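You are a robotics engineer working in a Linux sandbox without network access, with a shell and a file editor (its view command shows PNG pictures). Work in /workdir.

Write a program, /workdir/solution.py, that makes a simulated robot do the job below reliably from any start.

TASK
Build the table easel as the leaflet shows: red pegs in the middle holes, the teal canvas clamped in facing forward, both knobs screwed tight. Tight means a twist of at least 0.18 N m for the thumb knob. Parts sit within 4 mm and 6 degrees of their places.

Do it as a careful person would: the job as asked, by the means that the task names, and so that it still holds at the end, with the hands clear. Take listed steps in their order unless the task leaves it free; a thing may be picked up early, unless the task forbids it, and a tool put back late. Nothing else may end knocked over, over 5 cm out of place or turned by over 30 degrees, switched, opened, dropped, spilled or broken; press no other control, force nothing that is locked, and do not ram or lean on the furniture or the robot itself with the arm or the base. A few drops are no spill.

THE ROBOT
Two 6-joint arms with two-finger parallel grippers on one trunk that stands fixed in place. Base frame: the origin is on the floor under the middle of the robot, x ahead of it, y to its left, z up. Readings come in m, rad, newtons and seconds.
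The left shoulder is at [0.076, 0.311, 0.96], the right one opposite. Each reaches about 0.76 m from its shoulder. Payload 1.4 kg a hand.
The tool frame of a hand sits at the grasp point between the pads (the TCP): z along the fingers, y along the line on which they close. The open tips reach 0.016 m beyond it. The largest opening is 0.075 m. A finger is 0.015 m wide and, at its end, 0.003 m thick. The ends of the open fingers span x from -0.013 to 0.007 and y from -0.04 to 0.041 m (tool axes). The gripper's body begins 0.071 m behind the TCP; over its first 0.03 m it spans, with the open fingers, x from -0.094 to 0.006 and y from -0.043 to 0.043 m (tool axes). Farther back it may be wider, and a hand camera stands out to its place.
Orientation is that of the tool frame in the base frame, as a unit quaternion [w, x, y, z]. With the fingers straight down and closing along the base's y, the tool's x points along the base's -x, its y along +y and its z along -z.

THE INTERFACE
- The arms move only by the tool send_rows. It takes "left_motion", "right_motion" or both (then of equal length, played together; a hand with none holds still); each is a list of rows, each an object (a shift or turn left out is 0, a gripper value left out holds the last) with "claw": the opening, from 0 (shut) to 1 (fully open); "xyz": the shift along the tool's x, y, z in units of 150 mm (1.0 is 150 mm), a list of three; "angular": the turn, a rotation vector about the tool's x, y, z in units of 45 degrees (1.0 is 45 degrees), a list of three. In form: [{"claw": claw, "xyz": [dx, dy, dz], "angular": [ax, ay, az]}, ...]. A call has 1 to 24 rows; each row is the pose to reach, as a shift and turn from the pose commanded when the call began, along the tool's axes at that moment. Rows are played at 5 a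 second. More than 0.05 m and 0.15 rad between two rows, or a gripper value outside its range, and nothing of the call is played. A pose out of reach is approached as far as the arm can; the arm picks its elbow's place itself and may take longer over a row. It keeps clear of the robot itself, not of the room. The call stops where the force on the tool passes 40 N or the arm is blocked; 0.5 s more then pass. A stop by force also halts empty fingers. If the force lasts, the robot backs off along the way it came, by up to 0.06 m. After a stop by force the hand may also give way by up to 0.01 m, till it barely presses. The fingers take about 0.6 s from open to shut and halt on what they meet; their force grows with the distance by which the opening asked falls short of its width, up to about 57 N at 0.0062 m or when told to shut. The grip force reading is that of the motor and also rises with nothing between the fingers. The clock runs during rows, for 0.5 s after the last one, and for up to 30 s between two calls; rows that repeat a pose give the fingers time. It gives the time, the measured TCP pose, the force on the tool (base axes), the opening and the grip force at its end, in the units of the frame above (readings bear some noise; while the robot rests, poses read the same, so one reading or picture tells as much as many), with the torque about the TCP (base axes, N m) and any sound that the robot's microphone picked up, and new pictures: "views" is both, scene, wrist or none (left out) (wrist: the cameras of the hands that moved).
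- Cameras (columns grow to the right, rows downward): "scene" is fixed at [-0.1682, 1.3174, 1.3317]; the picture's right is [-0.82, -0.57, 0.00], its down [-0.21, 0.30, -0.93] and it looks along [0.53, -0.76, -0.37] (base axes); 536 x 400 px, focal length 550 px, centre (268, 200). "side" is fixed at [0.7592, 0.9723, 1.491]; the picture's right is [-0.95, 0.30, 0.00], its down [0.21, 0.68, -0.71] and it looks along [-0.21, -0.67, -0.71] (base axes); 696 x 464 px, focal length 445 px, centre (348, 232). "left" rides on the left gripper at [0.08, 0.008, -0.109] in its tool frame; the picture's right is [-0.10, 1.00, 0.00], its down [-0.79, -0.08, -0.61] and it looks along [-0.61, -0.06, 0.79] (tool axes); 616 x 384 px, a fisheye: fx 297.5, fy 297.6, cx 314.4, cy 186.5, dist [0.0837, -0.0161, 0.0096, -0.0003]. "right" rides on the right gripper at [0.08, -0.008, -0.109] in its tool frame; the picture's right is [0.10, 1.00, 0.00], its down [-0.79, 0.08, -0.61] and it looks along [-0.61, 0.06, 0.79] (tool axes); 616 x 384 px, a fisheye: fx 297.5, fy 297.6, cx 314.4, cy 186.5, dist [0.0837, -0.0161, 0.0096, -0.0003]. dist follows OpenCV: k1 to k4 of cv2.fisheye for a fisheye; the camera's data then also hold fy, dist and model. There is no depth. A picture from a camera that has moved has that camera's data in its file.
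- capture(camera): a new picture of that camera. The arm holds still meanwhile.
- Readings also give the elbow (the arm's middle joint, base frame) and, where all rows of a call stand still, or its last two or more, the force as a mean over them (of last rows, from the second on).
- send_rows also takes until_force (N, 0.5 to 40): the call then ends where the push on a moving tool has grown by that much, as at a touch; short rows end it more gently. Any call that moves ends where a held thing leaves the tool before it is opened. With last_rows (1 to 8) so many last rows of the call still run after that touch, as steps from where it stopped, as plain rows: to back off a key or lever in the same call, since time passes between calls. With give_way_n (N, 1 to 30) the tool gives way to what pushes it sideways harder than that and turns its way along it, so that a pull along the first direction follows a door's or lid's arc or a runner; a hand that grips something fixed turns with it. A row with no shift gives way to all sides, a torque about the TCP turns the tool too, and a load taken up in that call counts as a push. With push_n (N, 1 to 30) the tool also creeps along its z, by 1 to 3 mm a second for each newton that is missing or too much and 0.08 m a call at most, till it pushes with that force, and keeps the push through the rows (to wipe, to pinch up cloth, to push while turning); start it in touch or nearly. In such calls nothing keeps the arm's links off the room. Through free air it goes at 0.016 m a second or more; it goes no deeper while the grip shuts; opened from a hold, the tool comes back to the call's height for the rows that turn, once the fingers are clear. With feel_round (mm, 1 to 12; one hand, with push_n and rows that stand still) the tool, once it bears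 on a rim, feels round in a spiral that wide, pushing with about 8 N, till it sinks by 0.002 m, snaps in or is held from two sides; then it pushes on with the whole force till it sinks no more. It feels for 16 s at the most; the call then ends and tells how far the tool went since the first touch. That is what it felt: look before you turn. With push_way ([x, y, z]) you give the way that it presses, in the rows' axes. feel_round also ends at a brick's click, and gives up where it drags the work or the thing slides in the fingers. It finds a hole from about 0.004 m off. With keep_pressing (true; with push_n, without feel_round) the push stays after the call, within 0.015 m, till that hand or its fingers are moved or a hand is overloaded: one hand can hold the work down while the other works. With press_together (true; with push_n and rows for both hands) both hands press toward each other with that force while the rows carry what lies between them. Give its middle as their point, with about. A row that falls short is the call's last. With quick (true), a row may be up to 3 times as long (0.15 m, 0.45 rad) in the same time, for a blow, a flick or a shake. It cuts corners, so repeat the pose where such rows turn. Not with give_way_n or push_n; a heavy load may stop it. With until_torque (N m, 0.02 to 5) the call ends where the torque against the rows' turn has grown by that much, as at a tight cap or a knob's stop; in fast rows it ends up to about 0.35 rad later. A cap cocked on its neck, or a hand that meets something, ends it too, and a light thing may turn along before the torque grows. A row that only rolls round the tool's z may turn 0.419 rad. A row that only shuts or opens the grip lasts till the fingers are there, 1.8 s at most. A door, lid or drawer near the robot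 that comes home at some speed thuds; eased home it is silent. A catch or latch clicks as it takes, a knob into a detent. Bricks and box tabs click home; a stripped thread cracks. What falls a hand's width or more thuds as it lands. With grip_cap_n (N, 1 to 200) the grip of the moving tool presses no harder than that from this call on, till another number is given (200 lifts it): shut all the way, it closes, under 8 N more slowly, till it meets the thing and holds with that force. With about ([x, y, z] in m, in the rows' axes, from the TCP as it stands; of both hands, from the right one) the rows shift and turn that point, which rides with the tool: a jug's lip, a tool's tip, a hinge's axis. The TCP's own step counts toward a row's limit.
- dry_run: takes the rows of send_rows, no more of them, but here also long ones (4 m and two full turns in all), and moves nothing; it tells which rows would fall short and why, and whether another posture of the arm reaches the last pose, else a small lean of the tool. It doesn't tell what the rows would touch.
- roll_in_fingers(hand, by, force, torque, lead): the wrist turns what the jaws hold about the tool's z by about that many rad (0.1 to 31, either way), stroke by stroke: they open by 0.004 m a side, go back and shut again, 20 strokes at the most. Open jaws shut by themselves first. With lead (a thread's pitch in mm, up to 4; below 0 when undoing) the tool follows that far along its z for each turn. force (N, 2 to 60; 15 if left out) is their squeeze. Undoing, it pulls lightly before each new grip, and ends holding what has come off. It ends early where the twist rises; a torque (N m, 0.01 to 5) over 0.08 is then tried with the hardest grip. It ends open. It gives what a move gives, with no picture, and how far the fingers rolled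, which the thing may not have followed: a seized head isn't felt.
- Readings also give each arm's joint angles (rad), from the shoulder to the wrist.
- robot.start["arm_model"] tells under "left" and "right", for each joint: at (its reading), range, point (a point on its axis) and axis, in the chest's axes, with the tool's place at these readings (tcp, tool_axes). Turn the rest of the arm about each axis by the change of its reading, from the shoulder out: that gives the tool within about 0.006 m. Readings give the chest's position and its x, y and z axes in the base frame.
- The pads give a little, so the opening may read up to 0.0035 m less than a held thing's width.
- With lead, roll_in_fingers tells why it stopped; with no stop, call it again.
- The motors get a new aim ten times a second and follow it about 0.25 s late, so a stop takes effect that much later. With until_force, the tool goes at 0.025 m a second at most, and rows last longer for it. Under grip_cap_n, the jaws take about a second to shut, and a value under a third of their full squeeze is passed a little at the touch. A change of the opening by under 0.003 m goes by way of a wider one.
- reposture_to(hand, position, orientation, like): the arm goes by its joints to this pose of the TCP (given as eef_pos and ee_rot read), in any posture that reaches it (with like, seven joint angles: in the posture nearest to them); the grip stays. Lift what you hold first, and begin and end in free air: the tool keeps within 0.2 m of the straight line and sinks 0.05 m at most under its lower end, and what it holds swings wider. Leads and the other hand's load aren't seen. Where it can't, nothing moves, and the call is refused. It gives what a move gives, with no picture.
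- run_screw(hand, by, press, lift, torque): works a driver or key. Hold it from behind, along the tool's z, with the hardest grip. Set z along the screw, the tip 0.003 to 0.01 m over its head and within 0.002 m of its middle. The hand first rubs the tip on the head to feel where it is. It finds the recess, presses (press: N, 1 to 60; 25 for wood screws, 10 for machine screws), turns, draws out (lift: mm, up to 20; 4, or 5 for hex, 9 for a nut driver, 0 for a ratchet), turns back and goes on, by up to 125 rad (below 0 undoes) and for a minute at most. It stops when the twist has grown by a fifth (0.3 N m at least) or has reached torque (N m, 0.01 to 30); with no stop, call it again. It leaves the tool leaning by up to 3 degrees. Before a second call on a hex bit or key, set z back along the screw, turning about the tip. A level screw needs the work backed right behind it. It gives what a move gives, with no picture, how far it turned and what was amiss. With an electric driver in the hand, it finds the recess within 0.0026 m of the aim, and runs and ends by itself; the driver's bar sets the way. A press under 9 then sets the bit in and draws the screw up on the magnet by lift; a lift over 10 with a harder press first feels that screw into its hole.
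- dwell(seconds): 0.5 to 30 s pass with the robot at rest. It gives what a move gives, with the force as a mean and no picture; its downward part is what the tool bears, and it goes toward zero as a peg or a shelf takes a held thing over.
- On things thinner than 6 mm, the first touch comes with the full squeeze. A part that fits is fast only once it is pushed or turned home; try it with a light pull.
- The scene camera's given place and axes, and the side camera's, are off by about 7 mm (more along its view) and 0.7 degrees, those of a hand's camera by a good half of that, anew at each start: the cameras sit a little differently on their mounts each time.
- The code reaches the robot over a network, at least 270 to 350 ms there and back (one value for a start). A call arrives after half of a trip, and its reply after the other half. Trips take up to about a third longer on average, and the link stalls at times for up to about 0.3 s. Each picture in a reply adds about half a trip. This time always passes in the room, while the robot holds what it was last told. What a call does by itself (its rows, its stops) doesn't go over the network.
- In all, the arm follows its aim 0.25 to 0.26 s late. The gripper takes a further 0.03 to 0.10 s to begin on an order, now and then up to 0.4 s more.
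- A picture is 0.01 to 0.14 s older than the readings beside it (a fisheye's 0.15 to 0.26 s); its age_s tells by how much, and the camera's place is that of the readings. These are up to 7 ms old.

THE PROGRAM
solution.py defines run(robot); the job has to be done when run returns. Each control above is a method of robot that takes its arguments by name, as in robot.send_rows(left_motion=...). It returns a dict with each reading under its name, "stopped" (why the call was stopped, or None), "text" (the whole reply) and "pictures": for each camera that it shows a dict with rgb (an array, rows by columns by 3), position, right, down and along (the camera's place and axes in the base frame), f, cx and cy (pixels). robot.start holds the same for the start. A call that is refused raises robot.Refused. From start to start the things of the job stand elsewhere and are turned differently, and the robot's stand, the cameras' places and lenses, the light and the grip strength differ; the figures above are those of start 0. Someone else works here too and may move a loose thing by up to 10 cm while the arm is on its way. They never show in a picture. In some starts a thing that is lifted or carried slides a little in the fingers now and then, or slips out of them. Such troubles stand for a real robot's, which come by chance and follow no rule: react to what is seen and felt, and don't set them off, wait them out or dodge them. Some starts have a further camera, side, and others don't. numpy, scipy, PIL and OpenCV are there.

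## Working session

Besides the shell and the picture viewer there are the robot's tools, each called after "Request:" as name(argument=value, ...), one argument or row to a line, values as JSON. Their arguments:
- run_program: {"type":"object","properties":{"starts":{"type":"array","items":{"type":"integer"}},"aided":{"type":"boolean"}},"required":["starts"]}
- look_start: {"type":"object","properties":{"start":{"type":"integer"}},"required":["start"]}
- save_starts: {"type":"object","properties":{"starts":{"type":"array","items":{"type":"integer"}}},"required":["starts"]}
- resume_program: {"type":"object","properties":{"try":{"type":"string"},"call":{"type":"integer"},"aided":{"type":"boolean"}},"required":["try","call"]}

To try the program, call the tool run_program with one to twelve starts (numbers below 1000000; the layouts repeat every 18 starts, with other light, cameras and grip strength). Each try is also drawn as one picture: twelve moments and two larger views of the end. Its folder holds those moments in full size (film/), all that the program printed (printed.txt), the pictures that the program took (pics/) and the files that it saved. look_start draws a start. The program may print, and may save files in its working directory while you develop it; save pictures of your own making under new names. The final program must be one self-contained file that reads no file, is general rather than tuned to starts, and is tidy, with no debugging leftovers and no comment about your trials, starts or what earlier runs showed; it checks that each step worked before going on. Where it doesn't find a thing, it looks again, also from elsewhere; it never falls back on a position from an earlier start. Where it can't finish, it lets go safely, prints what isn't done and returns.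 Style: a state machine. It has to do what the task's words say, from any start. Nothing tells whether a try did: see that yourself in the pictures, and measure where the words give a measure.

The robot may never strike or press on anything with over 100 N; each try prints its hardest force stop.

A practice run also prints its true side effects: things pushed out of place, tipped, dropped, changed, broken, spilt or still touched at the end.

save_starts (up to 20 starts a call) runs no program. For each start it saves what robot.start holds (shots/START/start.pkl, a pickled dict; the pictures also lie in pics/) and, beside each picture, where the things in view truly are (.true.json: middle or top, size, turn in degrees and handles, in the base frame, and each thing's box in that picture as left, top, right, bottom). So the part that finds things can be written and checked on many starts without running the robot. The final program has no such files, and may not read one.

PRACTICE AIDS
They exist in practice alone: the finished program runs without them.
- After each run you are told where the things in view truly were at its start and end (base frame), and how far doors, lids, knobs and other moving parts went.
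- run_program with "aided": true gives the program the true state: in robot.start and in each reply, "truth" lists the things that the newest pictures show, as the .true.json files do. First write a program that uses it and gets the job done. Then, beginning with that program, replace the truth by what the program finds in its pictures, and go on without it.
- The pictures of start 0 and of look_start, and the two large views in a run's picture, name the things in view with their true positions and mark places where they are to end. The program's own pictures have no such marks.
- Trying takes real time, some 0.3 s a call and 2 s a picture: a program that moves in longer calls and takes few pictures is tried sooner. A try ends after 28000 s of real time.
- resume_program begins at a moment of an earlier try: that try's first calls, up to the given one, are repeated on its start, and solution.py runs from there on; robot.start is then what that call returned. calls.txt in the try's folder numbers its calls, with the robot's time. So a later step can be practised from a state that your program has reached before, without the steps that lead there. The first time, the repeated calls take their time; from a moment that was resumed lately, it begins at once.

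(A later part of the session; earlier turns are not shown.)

```bash
cd /workdir; cat src/c_parts.py src/l_screwing.py; cat src/ga_finding.py
```

```text
from b_shapes import *

# ---------------------------------------------------------------- the parts, in metres

TABLE_Z = 0.74
LEAN = rad(12)
POST_X = 0.05
POST_LENGTH, STUD_END, MIDDLE_HOLE = 0.2455, 0.267, 0.070
MORTISE_DEPTH = 0.0378
CUP_X = 0.106

# The top of the foot's cross bar, with z along the uprights and y to the back.
BAR = shift(0, -0.0132, 0.0548) @ turn(EX, -LEAN)
ON_SIDE = turn(EX, np.pi / 2)
BOTH = (-1, 1)

SHAPES = {
    "foot": Shape(
        [slab(0.028, 0.205, 0, 0.034, x=s * 0.099) for s in BOTH]
        + [slab(0.174, 0.030, 0.007, 0.027, y=0.0776), apply(BAR, slab(0.170, 0.038, -0.044, 0))],
        [(apply(BAR, oblong(0.0204, 0.0144, 0, s * POST_X)), BAR[:3, 2]) for s in BOTH]),
    "upright": Shape(
        [slab(0.020, 0.014, 0, 0.234),
         np.vstack([oblong(0.020, 0.014, 0.234), oblong(0.012, 0.0075, POST_LENGTH)]),
         turned((0.0026, POST_LENGTH), (0.0026, STUD_END - 0.003), (0.0008, STUD_END))],
        [(apply(shift(0, 0, MIDDLE_HOLE + k * 0.02) @ ON_SIDE, circle(0.0033, s * 0.007, sides=12)),
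          -s * EY) for s in BOTH for k in (-1, 0, 1)]),
    "peg": Shape([turned((0.007, 0), (0.007, 0.016)),
                  turned((0.0015, -0.02), (0.0029, -0.016), (0.0029, 0))]),
    "ledge": Shape(
        [slab(0.262, 0.058, 0, 0.014), slab(0.152, 0.005, 0.014, 0.020, y=-0.020)],
        [(oblong(0.0213, 0.015, 0.014, s * POST_X, 0.014), EZ) for s in BOTH]
        + [(circle(0.0165, 0.014, s * CUP_X, -0.001, 32), EZ) for s in BOTH]),
    "canvas": Shape([slab(0.152, 0.016, 0, 0.102)]),
    "clamp": Shape(
        [slab(0.140, 0.048, 0.004, 0.017), slab(0.140, 0.005, 0, 0.004, y=-0.0215)],
        [(oblong(0.021, 0.015, 0.017, s * POST_X, 0.009), EZ) for s in BOTH]),
    "rail": Shape([slab(0.140, 0.022, 0, 0.012)],
                  [(circle(0.0036, 0.012, s * POST_X, 0, 12), EZ) for s in BOTH]),
    "knob": Shape([turned((0.0078, 0), (0.0078, 0.005)),
                   turned((0.0136, 0.005), (0.0136, 0.0175), (0.009, 0.0193), (0.003, 0.020))]),
    "cup": Shape([turned((0.0135, 0), (0.0157, 0.003), (0.0157, 0.013)),
                  turned((0.019, 0.013), (0.019, 0.028))], plain_above=0.02),
    "peg block": Shape([slab(0.084, 0.032, 0, 0.026)]),
    "canvas block": Shape([slab(0.176, 0.060, 0, 0.026)]),
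    "leaflet": Shape([[(s * 0.21, y, z) for s in BOTH
                       for y, z in ((-0.0965, 0), (0.045, 0.265), (0.048, 0.263), (-0.093, 0))]]),
}
PAINTING = Shape([slab(0.1504, 0.0002, 0.0008, 0.1012, y=-0.008)])

# How each part lies on the table, and the turns about its z axis that leave it the same.
LYING = {kind: np.eye(4) for kind in SHAPES}
LYING.update(upright=shift(0, 0, 0.007) @ ON_SIDE, peg=shift(0, 0, 0.007) @ ON_SIDE)
SYMMETRY = {"upright": 2, "rail": 2, "peg": 24, "knob": 24, "cup": 24}
SPINS = {kind: np.array([turn(EZ, 2 * np.pi * k / SYMMETRY.get(kind, 1))
                         for k in range(SYMMETRY.get(kind, 1))]) for kind in SHAPES}
ROUND = ("peg", "knob", "cup")


class Place:
    """Where a part belongs, in the foot's frame. It goes in along its own -z, and first meets
    the easel at the distance entry from there."""

    def __init__(self, kind, x, y, z, entry, turned_by=np.eye(4)):
        self.kind, self.entry = kind, entry
        self.local = BAR @ shift(x, y, z - MORTISE_DEPTH) @ turned_by
        self.body, self.done = None, False


def leaflet_steps():
    """The places in the leaflet's order, step by step."""
    shelf = MIDDLE_HOLE + 0.021
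    return [[Place("upright", s * POST_X, 0, 0, MORTISE_DEPTH) for s in BOTH],
            [Place("peg", s * POST_X, -0.007, MIDDLE_HOLE, 0.020, ON_SIDE) for s in BOTH],
            [Place("ledge", 0, -0.014, shelf - 0.014, STUD_END - shelf + 0.014)],
            [Place("canvas", 0, -0.016, shelf, 0.006)],
            [Place("clamp", 0, -0.009, shelf + 0.098, STUD_END - shelf - 0.098)],
            [Place("rail", 0, 0, POST_LENGTH, STUD_END - POST_LENGTH)],
            [Place("knob", s * POST_X, 0, POST_LENGTH + 0.012, STUD_END - POST_LENGTH - 0.012)
             for s in BOTH],
            [Place("cup", s * CUP_X, -0.015, shelf - 0.014, 0.014) for s in BOTH]]


# A finger by its cross-sections: level along the tool's z, thickness, back edge.
FINGER_LEVELS = ((0.0154, 0.0024, -0.0067), (-0.0117, 0.0073, -0.0266),
                 (-0.0494, 0.023, -0.075), (-0.062, 0.0231, -0.090))
FINGER_FRONT, FULL_OPENING = 0.006, 0.0749


def finger_shape(side):
    a, b, c, d = (np.array([(FINGER_FRONT, 0, z), (FINGER_FRONT, side * thick, z), (back, 0, z),
                            (back, side * 0.002, z)]) for z, thick, back in FINGER_LEVELS)
    return Shape([np.vstack([a, b]), np.vstack([b, c, d])], crease=np.pi)


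FINGERS = {side: finger_shape(side) for side in BOTH}
PALM = Shape([box(-0.094, 0.007, -0.045, 0.045, -0.105, -0.067),
              turned((0.033, -0.20), (0.033, -0.105))[::2] + vec(-0.044, 0, 0)])
CAMERA = Shape([np.vstack([box(0.076, 0.088, -0.024, 0.024, -0.142, -0.093),
                           box(0.065, 0.103, -0.024, 0.024, -0.128, -0.109)]),
                box(-0.02, 0.07, -0.014, 0.014, -0.132, -0.110)])
TRUNK = Shape([box(-0.12, 0.155, -0.40, 0.40, 0.80, 0.95)])


@functools.cache
def jaws(opening):
    """Both fingers as one shape, at an opening in whole millimetres."""
    return Shape([solid.corners + s * opening / 2000 * EY
                  for s in BOTH for solid in FINGERS[s].solids], crease=np.pi)
from k_fitting import *

# ---------------------------------------------------------------- screwing a knob on

ROLLS = rad(np.arange(0, 720, 6))
KNOB_WIDTH, KNOB_OPENING, PITCH = 0.0275, 0.042, 0.001
TWIST = 0.25
SHORTEST_STROKE = rad(45)


class Stroke:
    """A turn of the hand about a knob's axis, clockwise from the first angle to the last."""

    def __init__(self, arm, tool, first, last):
        self.arm, self.tool, self.first, self.last = arm, tool, first, last
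        self.length = last - first
        self.worth = min(self.length, 3.2) * (1 - 2.5 * norm(apply(tool, WRIST_IN_TOOL)[:2]))

    def tool_at(self, angle):
        return turn(EZ, -angle) @ self.tool

    def angle_now(self, axis):
        middle = (self.first + self.last) / 2
        return middle + wrap(-yaw_of(inv(axis) @ self.arm.tool() @ inv(self.tool)) - middle)

    def postures(self, axis, first, last):
        angles = np.linspace(first, last, 3 + int(abs(last - first) / 0.15))
        return self.arm.solve(np.array([axis @ self.tool_at(a) for a in angles]))[0]


def longest_stroke(room, axes, tool):
    """The longest turn that the arm can make with this tool pose on a knob at each of these poses."""
    spins, good = np.array([turn(EZ, -a) for a in ROLLS[:len(ROLLS) // 2]]), True
    for axis in axes:
        Q, spare = room.arm.solve(axis @ spins @ tool)
        good = good & (spare > 0.08)
        if good.any():
            good[good] = room.gaps(Q[good]) > 0.003
    runs, count = ndimage.label(np.tile(good, 2))
    run = ROLLS[runs == 1 + np.argmax(np.bincount(runs)[1:])] if count else np.zeros(1)
    return Stroke(room.arm, tool, run[0], run[-1])


class Screwing(Fitting):
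    """Sets a knob on its stud and turns it, stroke by stroke, until it is tight."""

    stroke = None

    def stroke_with(self, arm, tool, depths):
        room = Room(arm, KNOB_OPENING, self.belief.placed([self.body]))
        return longest_stroke(room, [self.axis_at(depth) for depth in depths], tool)

    def best_stroke(self):
        return max((self.stroke_with(arm, grasp.T, (0.036, 0.006, 0.0))
                    for arm in self.hands.arms.values() for grasp in GRASPS["knob"]),
                   key=lambda stroke: stroke.worth)

    def choose_spin(self):
        self.stroke = self.stroke_with(self.arm, inv(self.body.local), (self.place.entry + HOVER, 0.004))
        if self.stroke.length < rad(20):
            raise Trouble("the knob cannot be turned on its stud as it is held")
        self.spin = turn(EZ, -self.stroke.first)

    def clear_stroke(self):
        """Keep the watching arm out of the turning hand's way."""
        Q = self.stroke.postures(self.axis_at(self.depth()), self.stroke.first, self.stroke.last)
        if Room(self.arm, KNOB_OPENING, [], other=self.hands.other(self.arm)).gaps(Q).min() < 0.015:
            self.hands.park(self.hands.other(self.arm))
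            self.watcher = None

    def install(self):
        """Set the held knob on its stud and give it a first turn, so that the thread takes."""
        self.approach()
        self.enter()
        self.advance(0.002, 0.6, 0.003, 2)
        self.clear_stroke()
        self.turn_knob(self.depth(), 0.12)
        self.release()
        self.hands.withdraw(self.arm)

    def turn_knob(self, depth, speed):
        """One stroke with the knob in the jaws. Tells how far it went and whether the twist ended it."""
        stroke, axis = self.stroke, self.axis_at(depth - 0.0015)
        first, stopped = stroke.angle_now(axis), False
        try:
            self.hands.follow(self.arm, stroke.postures(axis, first, stroke.last), speed, until_torque=TWIST)
        except Stopped as stop:
            if "torque" not in str(stop):
                raise
            stopped = True
        return stroke.angle_now(axis) - first, stopped

    def tighten(self):
        """Turn the knob on its stud until it rests on the rail and twice resists the full twist."""
        hands, knob, way = self.hands, self.body, self.axes()[:, 2]
        self.stroke = stroke = self.best_stroke()
        if stroke.length < SHORTEST_STROKE:
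            raise Unsuited("no hand has room to turn the knob")
        self.arm = arm = stroke.arm
        print("  stroke", arm.hand, np.degrees([stroke.first, stroke.last, np.arccos(-stroke.tool[2, 2])]))  #D
        self.clear_stroke()
        hands.go(arm, self.axis_at(self.depth() + 0.03) @ stroke.tool_at(stroke.first), opening=KNOB_OPENING)
        self.see_knob()
        hands.hover(arm, self.axis_at(self.depth() + 0.012) @ stroke.tool_at(stroke.first))
        stops = 0
        for count in range(int(12 * 2 * np.pi / stroke.length)):
            if count % 3 == 0 or stops:
                self.see_knob()
            depth = self.depth()
            hands.close_on(knob, arm, inv(knob.pose) @ self.axis_at(depth) @ stroke.tool_at(stroke.first), KNOB_WIDTH)
            try:
                turned_by, stopped = self.turn_knob(depth, 0.14 if depth > 0.0015 else 0.09)
            finally:
                hands.relax(arm)
                hands.jaws_to(arm, KNOB_OPENING)
            knob.local = off(knob.local, -min(turned_by / (2 * np.pi) * PITCH, max(depth, 0)))
            self.belief.loosen(knob, (0, 0, 0.0003, 0, 0, 0), knob.pose)
            self.belief.loosen(self.foot, BUMPED * (2 if stopped else 0.5))
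            print("  turned %.0f" % np.degrees(turned_by), stopped, "depth %.1f" % (depth * 1e3), tr(hands.robot.last, "knob"))  #D
            stops = stops + 1 if stopped else 0
            if stops > 1 and turned_by < rad(40) or stops > 3:
                break
            axis = self.axis_at(self.depth())
            hands.follow(arm, stroke.postures(axis, stroke.angle_now(axis), stroke.first), 0.2)
        self.see_knob()
        hands.line(arm, moved(arm.tool(), 0.035 * way))
        if stops < 2:
            raise Trouble("the knob turns on and on without getting tight")
        if self.depth() > 0.002:
            raise Trouble(f"the knob sticks {self.depth() * 1000:.0f} mm above the rail")

    def see_knob(self):
        fit = self.hands.look(self.arm, self.body)
        if fit.lines > 10 and fit.quality < NO_FIT:
            self.hands.lose(self.body, "is not on its stud")
# ---------------------------------------------------------------- finding things

WHOLE_TABLE = (0.16, 0.94, -0.56, 0.88)
INVENTORY = {"foot": 1, "leaflet": 1, "ledge": 1, "upright": 2, "clamp": 1, "canvas block": 1,
             "canvas": 1, "rail": 1, "peg block": 1, "peg": 2, "knob": 2, "cup": 2}
IN_GROOVE = shift(0, 0, 0.006)
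ON_EASEL = vec(0.002, 0.002, 0.003, 0.02, 0.02, 0.015)

# The ways in which a thing may rest, each with the height at which its outline is plainest.
RESTS = {kind: [(LYING[kind], height)] for kind, height in {
    "foot": 0.026, "leaflet": 0.0, "ledge": 0.0135, "upright": 0.0135, "canvas block": 0.0,
    "clamp": 0.0165, "rail": 0.0115, "peg block": 0.025, "peg": 0.007, "knob": 0.014, "cup": 0.02}.items()}
RESTS["peg"].append((shift(0, 0, 0.026), 0.036))
SEARCH_COLOURS = {**PAINT, **dict.fromkeys(("canvas block", "peg block", "clamp"), ("brown", "maroon"))}


def silhouette(view, camera, placed):
    """The pixels that these placed shapes cover."""
    mask = np.zeros(view.image.shape[:2], np.uint8)
    for shape, T in placed:
        for solid in shape.solids:
            points = apply(inv(camera) @ T, solid.wires)
            points = points[points[:, 2] > 0.005]
            if len(points) > 2:
                cv2.fillConvexPoly(mask, cv2.convexHull(np.round(view.project(points)).astype(np.int32)), 1)
    return cv2.dilate(mask, np.ones((5, 5), np.uint8))


def colour_map(belief, views, cells, colours, see_through=()):
    """How well the pictures show these colours at each cell, where no known thing is in the way."""
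    total, weights = np.zeros((2,) + cells.shape[:2], np.float32)
    size, coarse = cells.shape[1::-1], cv2.resize(cells, None, fx=0.25, fy=0.25, interpolation=cv2.INTER_AREA)
    for view in views:
        camera = belief.camera(view)
        seen = apply(inv(camera), coarse)
        pixels = cv2.resize(view.project(seen).astype(np.float32), size)
        known = [(b.shape, b.pose) for b in belief.bodies if b.kind not in see_through]
        free = 1 - silhouette(view, camera, known + view.hands(belief)).astype(np.float32)
        weight = cv2.resize((view.inside(view.project(seen), 6) / (seen ** 2).sum(2) ** 2).astype(np.float32), size)
        weight *= sample(free, pixels)
        total += weight * sample(view.likeness(colours), pixels)
        weights += weight
    return (total + 0.3) / (weights + 1)


def stencil(kind, rest, height, pixel):
    """A thing's outline from above as a filter: plus inside it, minus round it and in its holes.
    At height 0, only the front edge of its base is meant."""
    shape = SHAPES[kind]
    middle = apply(rest, shape.middle - (height == 0) * (shape.half[1] - 0.01) * EY) * vec(1, 1, 0)
    count = int(norm((rest[:2, :3] @ shape.half)) / pixel) + 7
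    steps = np.arange(-count, count + 1) * pixel
    x, y = np.meshgrid(steps, steps, indexing="ij")
    points = apply(inv(rest), np.dstack([x, y, np.full(x.shape, height)]) + middle)
    inside = shape.depth(points) < 0
    for outline, normal in shape.rims:
        if (rest[:3, :3] @ normal)[2] > 0.9:
            inside &= Solid(np.vstack([outline + 0.05 * normal, outline - 0.05 * normal])).depth(points) > 0
    front = points[..., 1] < shape.corners[:, 1].min() + (0.02 if height == 0 else 1)
    if height == 0:
        inside = front & (np.abs(points - shape.middle) < shape.half)[..., :2].all(-1)
    away = ndimage.distance_transform_edt(~ndimage.binary_fill_holes(inside)) * pixel
    around = ~inside & front & (away < 0.013) & ((away == 0) | (away > 0.0045))
    return np.float32(inside / inside.sum() - around / around.sum()), middle


def candidates(belief, views, kind, region):
    """The poses, likeliest first, at which the pictures' colours suggest such a thing."""
    shape, found = SHAPES[kind], []
    pixel = 0.004 if shape.radius > 0.06 else 0.002
    x, y = (np.arange(4 * int((high - low) / pixel / 4)) * pixel + low for low, high in (region[:2], region[2:]))
    x, y = np.meshgrid(x, y, indexing="ij")
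    for rest, height in RESTS[kind]:
        cells = np.dstack([x, y, np.full(x.shape, TABLE_Z + height)])
        shown = colour_map(belief, views, cells, SEARCH_COLOURS[kind], ("peg block",) * (kind == "peg"))
        kernel, middle = stencil(kind, rest, height, pixel)
        count = 1 if kind in ROUND and abs(rest[2, 2]) > 0.9 else 2 * int(max(1.6 * shape.radius / pixel, 12))
        scores, yaws = np.full(x.shape, -1.0), np.zeros(x.shape)
        for yaw in np.arange(count) * 2 * np.pi / count:
            spin = cv2.getRotationMatrix2D((len(kernel) // 2,) * 2, np.degrees(yaw), 1)
            score = cv2.filter2D(shown, -1, cv2.warpAffine(kernel, spin, kernel.shape))
            yaws[score > scores], scores = yaw, np.maximum(scores, score)
        if belief.table:
            scores[belief.table.depth(cells) > -0.005] = -1
        peaks = (scores > 0.2) & (scores == ndimage.maximum_filter(scores, 2 * int(0.012 / pixel) + 1))
        found += [(scores[i, j], flat(x[i, j], y[i, j], TABLE_Z, yaws[i, j]), shift(*-middle) @ rest)
                  for i, j in np.argwhere(peaks)]
    return sorted(found, key=lambda item: -item[0])


def rest_doubt(kind, T):
    tilt = 0.05 if kind == "leaflet" or kind == "peg" and T[2, 2] > 0.9 else 0.001
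    size = SHAPES[kind].radius
    return vec(0.002 + 0.02 * size, 0.002 + 0.02 * size, 0.0002 + tilt / 30, tilt, tilt, 0.0018 / size + 0.02)


def best_views(belief, views, kind, T, count):
    """The views that show most of such a thing at T."""
    def lines(view):
        camera = belief.camera(view)
        outline = Outline(view, camera, SHAPES[kind], T, T[:3, 3], belief.scenery(view), [])
        return outline.weight.sum()
    return sorted(views, key=lines, reverse=True)[:count]


def support(belief, views, kind, T, doubt):
    """How many lines of such a thing's outline at T the views bear out, and how many it has."""
    body = belief.suppose(kind, T, doubt)
    fits = [belief.fit(view, body) for view in views]
    return sum(fit.evidence for fit in fits), sum(fit.lines for fit in fits)


def find(belief, views, kind, region=WHOLE_TABLE):
    """The pose of one more thing of this kind that the views show on the table, or None."""
    if kind == "canvas":
        return find_canvas(belief, views)
    best, options = (0.0, None), candidates(belief, views, kind, region)[:4]
    for yaws in ([0], [-0.35, -0.17, 0.17, 0.35]):
        for score, spot, rest in options if best[1] is None else []:
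            if score > 0.7 * options[0][0]:
                telling = best_views(belief, views, kind, spot @ rest, 3)
                flips = kind in ("foot", "ledge", "upright", "clamp") or kind == "peg" and rest[2, 2] < 0.9
                for yaw, flip in itertools.product(yaws, (0, np.pi)[:1 + flips]):
                    T = spot @ turn(EZ, yaw + flip) @ rest
                    evidence, lines = support(belief, telling, kind, T, rest_doubt(kind, T))
                    quality = evidence / (lines + 3)
                    print("   cand", kind, "%.2f %.2f %d" % (score, quality, lines), T[:3, 3] * 1e3, np.degrees(yaw_of(T)).round())  #D
                    best = max(best, (quality * score ** 0.5 * (quality > 0.45), T), key=lambda item: item[0])
    return best[1]


def find_on_easel(belief, views, place, depths):
    """The pose at which the views show a part on its way into this place, or None."""
    seat, best = belief.foot.pose @ place.local, (FAIR_FIT, None)
    for depth in depths:
        T = seat @ shift(0, 0, depth)
        evidence, lines = support(belief, views, place.kind, T, ON_EASEL)
        print("   on easel", place.kind, "%.0f %.2f %d" % (depth * 1e3, evidence / (lines + 3), lines))  #D
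        best = max(best, (evidence / (lines + 3), T), key=lambda item: item[0])
    return best[1]


def learn_from(belief, views, body):
    for view in views:
        fit = belief.fit(view, body)
        if fit.good:
            belief.learn(fit)


def settle_on(belief, views, kind, T):
    """Add a thing at about T, and learn from all the views that show it."""
    order = best_views(belief, views, kind, T, len(views))
    learn_from(belief, order, belief.add(kind, T, rest_doubt(kind, T)))


def find_again(belief, views, body, region, place=None):
    """Put a lost body where the views show it: at this place of the easel, if one is given, or
    on the table. Tells whether they do."""
    with belief.lacking([body] + belief.riders(body)):
        depths = np.linspace(0, place.entry, 2 + int(place.entry / 0.006)) if place else []
        on_easel = place and find_on_easel(belief, views, place, depths)
        T = find(belief, views, body.kind, region) if on_easel is None else on_easel
    if T is None:
        return False
    if on_easel is None:
        belief.put(body, None, T, rest_doubt(body.kind, T))
    else:
        belief.put(body, belief.foot, T, ON_EASEL)
    learn_from(belief, best_views(belief, views, body.kind, T, len(views)), body)
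    return True


def find_first_foot(belief, views):
    """Find the foot before the arms' errors are known: in the one picture that shows it best."""
    scores = [(candidates(belief, [view], "foot", (0.2, 0.9, -0.3, 0.7)) + [(0,)])[0][0] for view in views]
    for k in np.argsort(scores)[::-1][:3]:
        T = find(belief, [views[k]], "foot")
        if T is not None:
            settle_on(belief, [views[k]], "foot", T)
            foot = belief.foot
            belief.loosen(foot, (0.02, 0.02, 0, 0, 0, 0.06))
            learn_from(belief, [views[k]] + [views[j] for j in np.argsort(scores)[::-1] if j != k], foot)
            return foot
    return None


def find_canvas(belief, views):
    """The canvas stands in its block's groove; its teal face tells which way round."""
    best = 0.15, None
    x, z = np.meshgrid(np.linspace(-0.06, 0.06, 24), np.linspace(0.03, 0.09, 12))
    for block in belief.all("canvas block"):
        for T in (block.pose @ IN_GROOVE, block.pose @ turn(EZ, np.pi) @ IN_GROOVE):
            face = apply(T, np.dstack([x, np.full(x.shape, -0.008), z]))
            facing = [view for view in views if apply(inv(T), belief.camera(view)[:3, 3])[1] < -0.03]
            teal = colour_map(belief, facing, face, ("teal",), ("canvas block",)).mean() * bool(facing)
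            print("   teal", teal)  #D
            best = max(best, (teal, T), key=lambda item: item[0])
    return best[1]


def take_stock(belief, views):
    """Find in the views what is still missing of the inventory; tells which kinds remain missing."""
    if not belief.all("foot") and not find_first_foot(belief, views):
        return list(INVENTORY)
    belief.table = table_outline(belief, views)
    for kind, count in INVENTORY.items():
        for _ in range(count - len(belief.all(kind))):
            T = find(belief, views, kind)
            if T is not None:
                settle_on(belief, views, kind, T)
    return [kind for kind, count in INVENTORY.items() if len(belief.all(kind)) < count]
```

```bash
cd /workdir; cat src/h_plans.py; cat dev.py
```

```text
from g_survey import *

# ---------------------------------------------------------------- where to take hold of the parts

TIP_REACH, TIP_HALF_WIDTH = 0.0154, 0.0065
LIFT = 0.04
HOVER = 0.018
CELL = 0.0025
BLOCK_SHIFT, BLOCK_TURN = 0.043, rad(26)
SKEWS = rad((8, 16, 24))
FIXED = ("peg block", "canvas block", "canvas", "leaflet")


class Grasp:
    """The tool's pose in a part's frame, the part's width there, and how unwelcome it is."""

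    def __init__(self, T, width, cost):
        self.T, self.width, self.cost = T, width, cost


def grasps(point, closing, up, tilts, below, width, cost=0.0):
    """Grasps of a point from above, tilted about the closing line, with the fingertips reaching
    so far below the point."""
    found = []
    for tilt in rad(tilts):
        z = -up * np.cos(tilt) + np.cross(closing, up) * np.sin(tilt)
        ahead = min((below - TIP_HALF_WIDTH * abs(np.sin(tilt))) / np.cos(tilt), TIP_REACH)
        found += [Grasp(frame(point + z * (ahead - TIP_REACH), z, s * closing), width,
                        cost + 0.02 * tilt ** 2) for s in BOTH]
    return found


def edge_grasps(tilt, height):
    """Grasps of the canvas by the strips that stand out beside the uprights."""
    found = []
    for side, s in itertools.product(BOTH, BOTH):
        z = vec(-side * np.cos(tilt), 0, -np.sin(tilt))
        tip = vec(side * (0.0635 + TIP_HALF_WIDTH * np.sin(tilt)), 0, height)
        found.append(Grasp(frame(tip - TIP_REACH * z, z, s * EY), 0.016, 0.03 * tilt))
    return found


def corner_grasps(x, tilt):
    """Grasps of a runner of the foot by the corner that stands out behind the back bar."""
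    z = vec(0, -np.sin(tilt), -np.cos(tilt))
    return [Grasp(frame(vec(x, 0.0926, 0.027) - (TIP_REACH + 0.0035) * z, z, s * EX), 0.028, 0.3)
            for s in BOTH]


TILTS = (-52, -45, -35, -20, 0, 20, 35, 45, 52)
SOME_TILTS = (-45, -22, 0, 22, 45)
GRASPS = {
    "upright": [g for z in (0.07, 0.085, 0.105, 0.13)
                for g in grasps(vec(0, 0, z), EX, EY, (-45, -30, -15, 0, 15, 30), 0.005, 0.020,
                                2 * abs(z - 0.085))],
    "peg": (grasps(vec(0, 0, 0.009), EX, EY, TILTS, 0.0065, 0.014)
            + grasps(vec(0, 0, -0.002), EZ, EY, (0, 20, 35, 45, 52), 0.0065, 0.036, 0.2)
            + grasps(vec(0, 0, 0.009), EX, EZ, (0, 15, 30, 45), 0.006, 0.014)),
    "ledge": [g for x in (-0.11, -0.095, -0.08, -0.04, 0, 0.04, 0.08, 0.095, 0.11)
              for g in grasps(vec(x, 0, 0.007), EY, EZ, TILTS, 0.0055, 0.058, abs(x))],
    "canvas": [g for tilt in (0, 15, 30, 45, 60, 75, 90) for z in (0.06, 0.086)[tilt > 45:]
               for g in edge_grasps(rad(tilt), z)],
    "clamp": [g for x in (-0.055, -0.035, -0.015, 0, 0.015, 0.035, 0.055)
              for g in grasps(vec(x, 0, 0.010), EY, EZ, TILTS, 0.008, 0.048, 2 * abs(x))],
    "rail": [g for x in (0, 0.025, 0.05)
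             for g in grasps(vec(x, 0, 0.006), EY, EZ, TILTS, 0.005, 0.022, 3 * x)],
    "knob": grasps(vec(0, 0, 0.012), EY, EZ, (0, 15, 25, 35, 45, 52), 0.007, 0.0275),
    "cup": grasps(vec(0, 0, 0.022), EY, EZ, (0, 20, 35, 45, 52), 0.006, 0.038),
    "foot": ([g for x in (-0.05, 0, 0.05)
              for g in grasps(vec(x, 0.0776, 0.02), EY, EZ, SOME_TILTS, 0.015, 0.030, abs(x) + 0.03)]
             + [g for x in (-0.099, 0.099) for y in (-0.088, 0.035)
                for g in grasps(vec(x, y, 0.02), EX, EZ, SOME_TILTS, 0.012, 0.028, 0.1)]
             + [g for x in (-0.099, 0.099) for tilt in (25, 38, 50) for g in corner_grasps(x, rad(tilt))]
             + [Grasp(BAR @ g.T, g.width, g.cost)
                for g in grasps(vec(0, 0, -0.015), EY, EZ, SOME_TILTS[1:-1], 0.02, 0.038)]),
}


def opening_for(width, room_each_side):
    return min(width + 2 * room_each_side, FULL_OPENING)


def ease(spare):
    """What it is worth that the joints keep this far from their limits; below 0: not feasible."""
    return np.where(spare > 0.04, 0.3 + 0.7 * np.tanh(spare / 0.2), -1.0)


def nominal_spare(hand, poses):
    """The room that the joints have at these poses of the tool, leaving the arm's errors aside."""
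    q, bend = inverse(hand, poses)
    return np.minimum(joint_room(q), bend - 0.1)


class Hold:
    """A way for an arm to hold a part: a grasp, the part's spin in it, and what it is worth."""

    def __init__(self, arm, grasp, spin, worth, skew=0.0):
        self.arm, self.grasp, self.spin, self.worth, self.skew = arm, grasp, spin, worth, skew
        self.T, self.gap = spin @ grasp.T, FAR

    def opening(self, room_each_side):
        return opening_for(self.grasp.width + 0.025 * abs(self.skew), room_each_side)


def best_worth(holds):
    return max((hold.worth for hold in holds), default=-1.0)


def reachable_holds(arm, kind, choices, path):
    """The holds, best first, with which the arm can follow this path of the part."""
    if not choices:
        return []
    tools = SPINS[kind] @ np.array([g.T for g in choices])[:, None]
    Q, spare = arm.solve(np.array(path)[:, None, None] @ tools)
    worth = ease(spare.min(0)) - 0.03 * (Q[0, ..., 4:] ** 2).sum(-1)
    holds = [Hold(arm, choices[i], SPINS[kind][j], worth[i, j] - choices[i].cost)
             for i, j in np.argwhere(worth > 0)]
    return sorted(holds, key=lambda hold: -hold.worth)


def skewed_holds(arm, kind, choices, T, skew):
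    """Holds with the jaws askew on a lying part, which turns into line as they shut."""
    holds, up = [], T[2, :3]
    for grasp in choices:
        spin = SPINS[kind][np.argmin((T @ SPINS[kind] @ grasp.T)[:, 2, 2]
                                     + np.abs((T @ SPINS[kind] @ grasp.T)[:, 2, 1]))]
        for spin in SPINS[kind] if len(SPINS[kind]) == 2 else [spin]:
            pivot = apply(spin @ grasp.T, 0.01 * EZ)
            spin = shift(*pivot) @ turn(up, skew) @ shift(*-pivot) @ spin
            worth = ease(arm.solve(np.array(pick_path(T)) @ spin @ grasp.T)[1].min())
            if worth > 0:
                holds.append(Hold(arm, grasp, spin, worth - grasp.cost - 0.8 * abs(skew), skew))
    return holds


def off(T, distance):
    """The pose of a part that is drawn back from T along its own z axis."""
    return T @ shift(0, 0, distance)


def laid_flat(body, T):
    """The pose nearest to T in which the body lies on the table."""
    lying = LYING[body.kind]
    options = [T @ spin @ inv(lying) for spin in SPINS[body.kind]]
    best = max(options, key=lambda option: option[2, 2])
    level = turn(EZ, np.arctan2(best[1, 0] - best[0, 1], best[0, 0] + best[1, 1])) @ lying
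    offset = apply(T, body.shape.middle) - apply(level, body.shape.middle)
    return moved(level, vec(offset[0], offset[1], TABLE_Z))


def pick_path(T, way=EZ):
    return [moved(T, z * way) for z in (0, 0.012, LIFT)]


def level_tools(kind, grasp):
    """The tool's poses for this grasp that come from above, with level jaws, as the part lies."""
    tools = SPINS[kind] @ grasp.T
    vertical = (LYING[kind] @ tools)[:, 2]
    return tools[(np.abs(vertical[:, 1]) < 0.2) & (vertical[:, 2] < 0.1)]


def fit_path(place, seat):
    return [off(seat, d) for d in np.linspace(0, place.entry + HOVER, 3 + int(place.entry / 0.04))]


def fitting_tools(place, earlier):
    """The grasps that can be had from the table, each with the tool's poses in the foot's frame
    at which it leaves the hand clear of the easel all the way in."""
    standing = shift(0, 0, TABLE_Z)
    easel = [(SHAPES["foot"], standing)] + [(SHAPES[p.kind], standing @ p.local) for p in earlier]
    found = []
    for grasp in GRASPS[place.kind]:
        tools, opening = SPINS[place.kind] @ grasp.T, opening_for(grasp.width, 0.007)
        lying = standing @ LYING[place.kind] @ shift(0, 0, 0.006 * (place.kind == "canvas"))
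        if hand_gaps(lying @ tools, opening, [], True).max() < 0.003:
            continue
        for T in fit_path(place, standing @ place.local):
            tools = tools[hand_gaps(T @ tools, opening, easel) > 0.002] if len(tools) else tools
        found += [(grasp, place.local @ tool, off(place.local, place.entry + HOVER) @ tool)
                  for tool in tools[::1 + len(tools) // 7]]
    return found


def fitting_worth(arm, tools, feet):
    """For each pose of the foot, the worth of the best of these tools for the arm."""
    spare = np.minimum(*(arm.solve(feet[:, None] @ np.array([tool[k] for tool in tools]))[1] for k in (1, 2)))
    return (ease(spare) - [tool[0].cost for tool in tools]).max(1)


def placed_as(bodies):
    return [(body.shape, body.pose) for body in bodies]


def thinned(points):
    """One of the points for each small cell of space."""
    return points[np.unique(np.round(points / 0.012), axis=0, return_index=True)[1]]


def clearance_map(placed):
    """Over a grid on the table, the distance to the nearest of these placed shapes."""
    free = np.ones((480, 800), np.uint8)
    for shape, T in placed:
        for solid in shape.solids:
            cells = (apply(T, solid.corners)[:, 1::-1] + vec(0.9, 0)) / CELL
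            cv2.fillConvexPoly(free, cv2.convexHull(np.round(cells).astype(np.int32)), 0)
    return cv2.distanceTransform(free, cv2.DIST_L2, 5) * CELL


def clearance_at(grid, x, y):
    return grid[np.clip(np.round(x / CELL).astype(int), 0, len(grid) - 1),
                np.clip(np.round((y + 0.9) / CELL).astype(int), 0, grid.shape[1] - 1)]


def homeness(block, poses):
    """Above 0 for the poses that are near enough to where a block stood at first."""
    E = inv(block.home) @ poses
    return np.minimum(1 - np.linalg.norm(E[..., :2, 3], axis=-1) / BLOCK_SHIFT,
                      1 - np.arcsin(np.minimum(np.abs(E[..., 1, 0]), 1)) / BLOCK_TURN)


def swept_by(hold, path):
    """The room that the hand takes along a part's path, as (shape, pose)."""
    return [(shape, T @ hold.T) for T in path for shape in (jaws(50), PALM, CAMERA)]


class Planner:
    """Chooses arms, grasps and spots on the table. Holds that have failed are worth less."""

    def __init__(self, belief):
        self.belief, self.failed = belief, collections.Counter()

    def clear_holds(self, holds, body, path, least_gap, ignored=()):
        """Those of the holds that keep the hand clear of all else along the part's path; each
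        is charged for coming close."""
        rest = self.belief.placed([body, *ignored, *self.belief.arms.values()])
        own = [(b.shape, path[0] @ inv(body.pose) @ b.pose) for b in self.belief.bodies
               if b is body or b.parent is body]
        found, groups = [], {}
        for hold in holds:
            groups.setdefault((hold.arm, hold.opening(0.007)), []).append(hold)
        for (arm, opening), group in groups.items():
            tips = lowest(jaws(round(opening * 1000)), path[0] @ np.array([hold.T for hold in group]))
            group = [hold for hold, z in zip(group, tips) if z > -0.0015]
            for T in path:
                if not group:
                    break
                Q = arm.solve(T @ np.array([hold.T for hold in group]))[0]
                gaps = Room(arm, opening, rest + own * (T is path[0])).gaps(Q, True)
                for hold, gap in zip(group, gaps):
                    hold.gap = min(gap, hold.gap)
                group = [hold for hold in group if hold.gap > least_gap]
            for hold in group:
                hold.worth -= 60 * max(0.0065 - hold.gap, 0) + 0.25 * self.failed[body, arm, hold.grasp]
            found += group
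        return sorted(found, key=lambda hold: -hold.worth)

    def holds_along(self, body, path, least_gap, choices=None, arms=None, ignored=()):
        holds = [hold for arm in arms or self.belief.arms.values()
                 for hold in reachable_holds(arm, body.kind, choices or GRASPS[body.kind], path)]
        return self.clear_holds(holds, body, path, least_gap, ignored)

    def picks(self, body, T, **options):
        """The ways to pick the body up, or to set it down, at the pose T."""
        return self.holds_along(body, pick_path(T), 0.003, **options)

    def fittings(self, body, place, **options):
        """The ways to hold the body while it goes into its place."""
        seat = self.belief.foot.pose @ place.local
        return self.holds_along(body, fit_path(place, seat), 0.0008, **options)

    def all_picks(self, body, ignored=()):
        """The ways to pick the body up where it is; if none is easy, also those with the jaws askew."""
        picks = self.picks(body, body.pose, ignored=ignored)
        if body.pose[2, 2] > 0.9 and body.kind in ROUND or best_worth(picks) > 0.7 and body.kind != "canvas":
            return picks
        choices = [grasp for grasp in GRASPS[body.kind] if grasp.width == GRASPS[body.kind][0].width]
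        holds = [hold for arm in self.belief.arms.values() for skew in SKEWS for s in BOTH
                 for hold in skewed_holds(arm, body.kind, choices, body.pose, s * skew)]
        picks += self.clear_holds(holds, body, pick_path(body.pose), 0.003, ignored)
        block = self.belief.block_under(body)
        for pick in picks if block else []:
            pick.worth -= self.harm(block, body.pose @ pick.T @ inv(body.pose @ pick.grasp.T) @ block.pose)
        return sorted(picks, key=lambda hold: -hold.worth)

    def harm(self, block, T):
        """How bad it is if a block is turned to this pose, away from its place or toward loose parts."""
        gaps = [shape_gap(block.shape, np.array([block.pose, T]), b.shape, b.pose, 0.05) for b in self.movable(block)]
        crowding = max(before - after for before, after in gaps)
        return np.clip(0.25 - homeness(block, T), 0, 0.3) + 0.3 * (homeness(block, T) < 0) + np.clip(40 * crowding, 0, 0.4)

    def movable(self, body):
        """The things on the table, other than this body, that may be put elsewhere."""
        return [b for b in self.belief.bodies if b is not body and b.parent is None and b.kind not in FIXED]

    def blockers(self, body, hold, path):
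        """The movable things that stand in the way of a hold along the body's path."""
        Q = hold.arm.solve(np.array(path) @ hold.T)[0]
        return [other for other in self.movable(body) if Room(
            hold.arm, hold.opening(0.007), [(b.shape, b.pose) for b in self.belief.bodies
                                            if b is other or b.parent is other]).gaps(Q, True).min() < hold.gap - 1e-4]

    def any_hold(self, kind):
        return [Hold(arm, grasp, np.eye(4), 1.0) for arm in self.belief.arms.values() for grasp in GRASPS[kind]]

    @staticmethod
    def pairs(picks, ends):
        """Picks that suit one of the holds at the other end, best first, with what both are worth."""
        best = {(hold.arm, hold.grasp): hold.worth for hold in ends[::-1]}
        found = [(min(pick.worth, best[pick.arm, pick.grasp]) + 0.2 * (pick.worth + best[pick.arm, pick.grasp]), pick)
                 for pick in picks if (pick.arm, pick.grasp) in best]
        return sorted(found, key=lambda item: -item[0])

    def free_spots(self, body, keep_out):
        """Poses at which the body would lie on the table with room all round, and that room."""
        random, table, count = self.belief.random, self.belief.table, int(2000 + 1e5 * body.shape.radius)
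        poses = np.tile(np.eye(4), (count, 1, 1))
        poses[:, :3, :3] = axis_turns(2, random.uniform(-np.pi, np.pi, count))
        poses[:, :3, 3] = random.uniform((0.22, -0.45, TABLE_Z), (0.72, 0.7, TABLE_Z), (count, 3))
        poses[:count // 10] = laid_flat(body, body.last_rest) @ inv(LYING[body.kind]) @ np.array(
            [flat(*random.normal(0, 0.01, 2), 0, random.normal(0, 0.1)) for _ in range(count // 10)])
        poses[:, 2, 3] = TABLE_Z
        poses = poses @ LYING[body.kind]
        grid = clearance_map(self.belief.placed([body, *self.belief.arms.values()]))
        for point in thinned(body.shape.probes):
            points = poses[:, :3] @ np.r_[point, 1]
            poses = poses[(table.depth(points) < -0.025) & (clearance_at(grid, *points.T[:2]) > 0.01)]
        poses = poses[:1500]
        room = np.full(len(poses), 0.05)
        for shape, T in self.belief.placed([body]) + list(keep_out):
            room = np.minimum(room, shape_gap(body.shape, poses, shape, T, 0.05))
            poses, room = poses[room > 0.012], room[room > 0.012]
        return poses, room

    @staticmethod
    def reach_at(kind, spots, holds):
        """For each spot, the worth of the best of these holds there, by the arms' reach alone."""
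        worth = np.full(len(spots), -1.0)
        best = {(hold.arm, hold.grasp): hold.worth for hold in holds[::-1]}
        for (arm, grasp), value in best.items():
            tools = level_tools(kind, grasp)
            if len(tools):
                spare = nominal_spare(arm.hand, spots[:, None] @ tools).max(1)
                worth = np.maximum(worth, np.minimum(ease(spare) - grasp.cost, value))
        return worth

    def stopover(self, body, picks, uses, keep_out=()):
        """A pick and a spot on the table from which the body can be taken up again with one of
        the holds that are of use, as (worth, pick, spot); None if there is none."""
        spots, room = self.free_spots(body, keep_out)
        worth = np.minimum(self.reach_at(body.kind, spots, picks), self.reach_at(body.kind, spots, uses))
        far = np.linalg.norm(spots[:, :3, 3] - body.pose[:3, 3], axis=1)
        found, choices = [], list({hold.grasp: None for hold in picks + uses})
        for k in np.argsort(-(worth + 4 * room - 0.1 * far))[:min(40, np.sum(worth > 0))]:
            there = self.picks(body, spots[k], choices=choices)
            before, after = self.pairs(picks, there), self.pairs(there, uses)
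            if before and after:
                found.append((min(before[0][0], after[0][0]) + 4 * room[k] - 0.2, before[0][1], spots[k]))
            if len(found) == 4:
                break
        return max(found, key=lambda item: item[0], default=None)
# offline helpers that work with the real modules
import sys; sys.path.insert(0,'/workdir/src')
from lg import *
import glob,os
import re
for _f in sorted(glob.glob('/workdir/src/*.py')): exec(compile(re.sub(r'^from [a-z]_\w+ import \*','',open(_f).read(),flags=re.M),_f,'exec'))
from truth import things
import time
import time as _time
KIND={'easel foot':'foot','easel upright':'upright','stop peg':'peg','palette cup':'cup','easel ledge':'ledge','teal canvas':'canvas','canvas clamp':'clamp','head rail':'rail','thumb knob':'knob','peg block':'peg block','canvas block':'canvas block','easel leaflet':'leaflet'}
def true_pose(x):
    c=x['centre'];y=rad(x['yaw']);k=KIND[x['name']]
    if k=='upright': return flat(c[0],c[1],0.747,y)@turn(EX,-np.pi/2)@shift(0,0,-0.1335)
    if k=='peg': return flat(*c,y)@turn(EX,PEGSIGN*rad(x['tilt']))@shift(0,0,0.002)
    return flat(c[0],c[1],x['foot_top_z'][0],y)
PEGSIGN=-1
def pic(p): return {**p,'rgb':img(p)[:,:,::-1]} if 'png' in p else p
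def overlay(B,view,s=2,bodies=None,box=None,gamma=0.75,fingers=False,none=False):
    im=cv2.resize((255*(view.image[:,:,::-1]/255).clip(0,1)**gamma).astype(np.uint8),None,fx=s,fy=s,interpolation=cv2.INTER_CUBIC)
    C=B.camera(view); eye=C[:3,3]
    items=[(b.shape,b.pose,B.scenery(view,b)) for b in (bodies or B.bodies)]
    if none: items=[]
    if fingers: items+=[(sh,T,[]) for sh,T in B.arms[view.hand].gripper()]
    for sh,T,oth in items:
        k,P,_,_=sh.edges_seen_from(apply(inv(T),eye)); P=P[~sh.hides(apply(inv(T),eye),sh.points[k],-0.0003)]; P=apply(T,P); P=P[~hidden(eye,P,oth,0)]
        Pc=apply(inv(C),P); Pc=Pc[Pc[:,2]>0.01]
        for u in (view.project(Pc)+.5)*s-.5:
            if 0<=u[0]<im.shape[1]-1 and 0<=u[1]<im.shape[0]-1: cv2.circle(im,(int(round(u[0])),int(round(u[1]))),1 if s>2.5 else 0,(255,255,0),-1)
    if box: im=im[int(box[1]*s):int(box[3]*s),int(box[0]*s):int(box[2]*s)]
    return im
def start_belief(r):
    B=Belief({h:inv(meas(r,h))@camera_pose(r['pictures'][h]) for h in HANDS})
    for h in HANDS: B.arms[h].q=inverse(h,meas(r,h))[0]
    return B
def view_of(B,h,p):
    a=B.arms[h]; v=View(B.arms,h,pic(p)); a.table_colour=v.table_colour; return v
exec(open('/workdir/exp/dev.py').read())
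import functools
@functools.lru_cache(3)
def looks(run):
    """(call index, hand, picture, belief after the look)"""
    out=[]; last=None
    for name,kw,r in load(run):
        if name=='capture': last=(kw['camera'],r['pictures'][kw['camera']])
        if name=='note' and kw['what']=='state' and last: out.append((r[0],*last,r[1])); last=None
    return out
def scene_at(item):
    n,h,p,st=item; B=thaw(st); return B,view_of(B,h,p)
def film(run,calls,s=1.25,cols=2,out='tmp/a.png',box=None,raw=False):
    ims=[]
    for it in looks(run):
        if it[0] in calls:
            B,v=scene_at(it); bx=box[it[0]] if isinstance(box,dict) else box
            im=np.ascontiguousarray(overlay(B,v,s,box=bx,none=raw))
            cv2.putText(im,'%d %s'%(it[0],it[1]),(5,20),0,0.6,(0,255,255),2); ims.append(im)
    sheet(ims,cols,out)
def closeups(runs,kind,point,size=0.03,n=6,px=300,out='tmp/a.png',cols=6,cond=None,lines=True,gamma=0.75):
    """the nearest unhidden views of a point of a part, as virtual pinhole crops"""
    C_=[]
    for run in runs:
        for it in looks(run):
            B=thaw(it[3]); a=B.arms[it[1]]; v=a.lens; C=a.tool()@a.camera_in_tool()
            for b in B.all(kind):
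                P=apply(b.pose,point); c=apply(inv(C),P)
                if c[2]<0.02 or not v.inside(v.project(c),25) or hidden(C[:3,3],P[None],[(o.shape,o.pose) for o in B.bodies if o is not b],0.003)[0]: continue
                d=unit(apply(inv(b.pose),C[:3,3])-point)
                if cond and not cond(b,d): continue
                C_.append((norm(c),d,run,it,B.bodies.index(b)))
    C_.sort(key=lambda x:x[0]); ch=[]
    for c in C_:
        if all(norm(c[1]-o[1])>0.2 for o in ch): ch.append(c)
    ims=[]
    for dist,d,run,it,k in ch[:n]:
        B,v=scene_at(it); b=B.bodies[k]; C=B.camera(v); eye=C[:3,3]; P=apply(b.pose,point)
        F=frame(eye,P-eye,-b.pose[:3,2] if abs(d[2])<0.9 else b.pose[:3,1]); u=(np.arange(px)-px/2+.5)/px*size
        G=np.dstack([*np.meshgrid(u,u),np.full((px,px),dist)])
        im=sample(np.array(pic(it[2])['rgb'],np.float32),v.project(apply(inv(C)@F,G)),cv2.INTER_LANCZOS4); im=np.ascontiguousarray((255*(im[:,:,::-1]/255).clip(0,1)**gamma).astype(np.uint8))
        if lines:
            kk,Q,_,_=b.shape.edges_seen_from(apply(inv(b.pose),eye)); Q=Q[~b.shape.hides(apply(inv(b.pose),eye),b.shape.points[kk],-0.0003)]; Q=apply(inv(F)@b.pose,Q)
            for x,y in Q[:,:2]/Q[:,2:]*dist/size*px+px/2: cv2.circle(im,(int(x),int(y)),1,(255,255,0),-1)
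        cv2.putText(im,'%s %d d%.0f'%(run[5:],it[0],dist*1e3),(3,12),0,0.4,(0,255,255)); ims.append(im)
    sheet(ims,cols,out)
Arm.recent={}
def jobs(run): return [r for name,kw,r in load(run) if name=='note' and kw['what']=='job']
def job_at(run,call,state=None):
    it=[j for j in jobs(run) if j[0]==call and state in (None,j[1])][-1]; return thaw(it[2])
def job_from(B):
    J=Job.__new__(Job); J.hands=Hands.__new__(Hands); J.belief=J.hands.belief=B; J.planner=J.hands.planner=Planner(B); J.arms=J.hands.arms=B.arms
    J.steps=leaflet_steps(); J.places=sum(J.steps,[]); J.place=J.places[0]; J.count=collections.Counter(); J.shunned=[]; J.keep_out=[]; J.obstacle=None; return J
```

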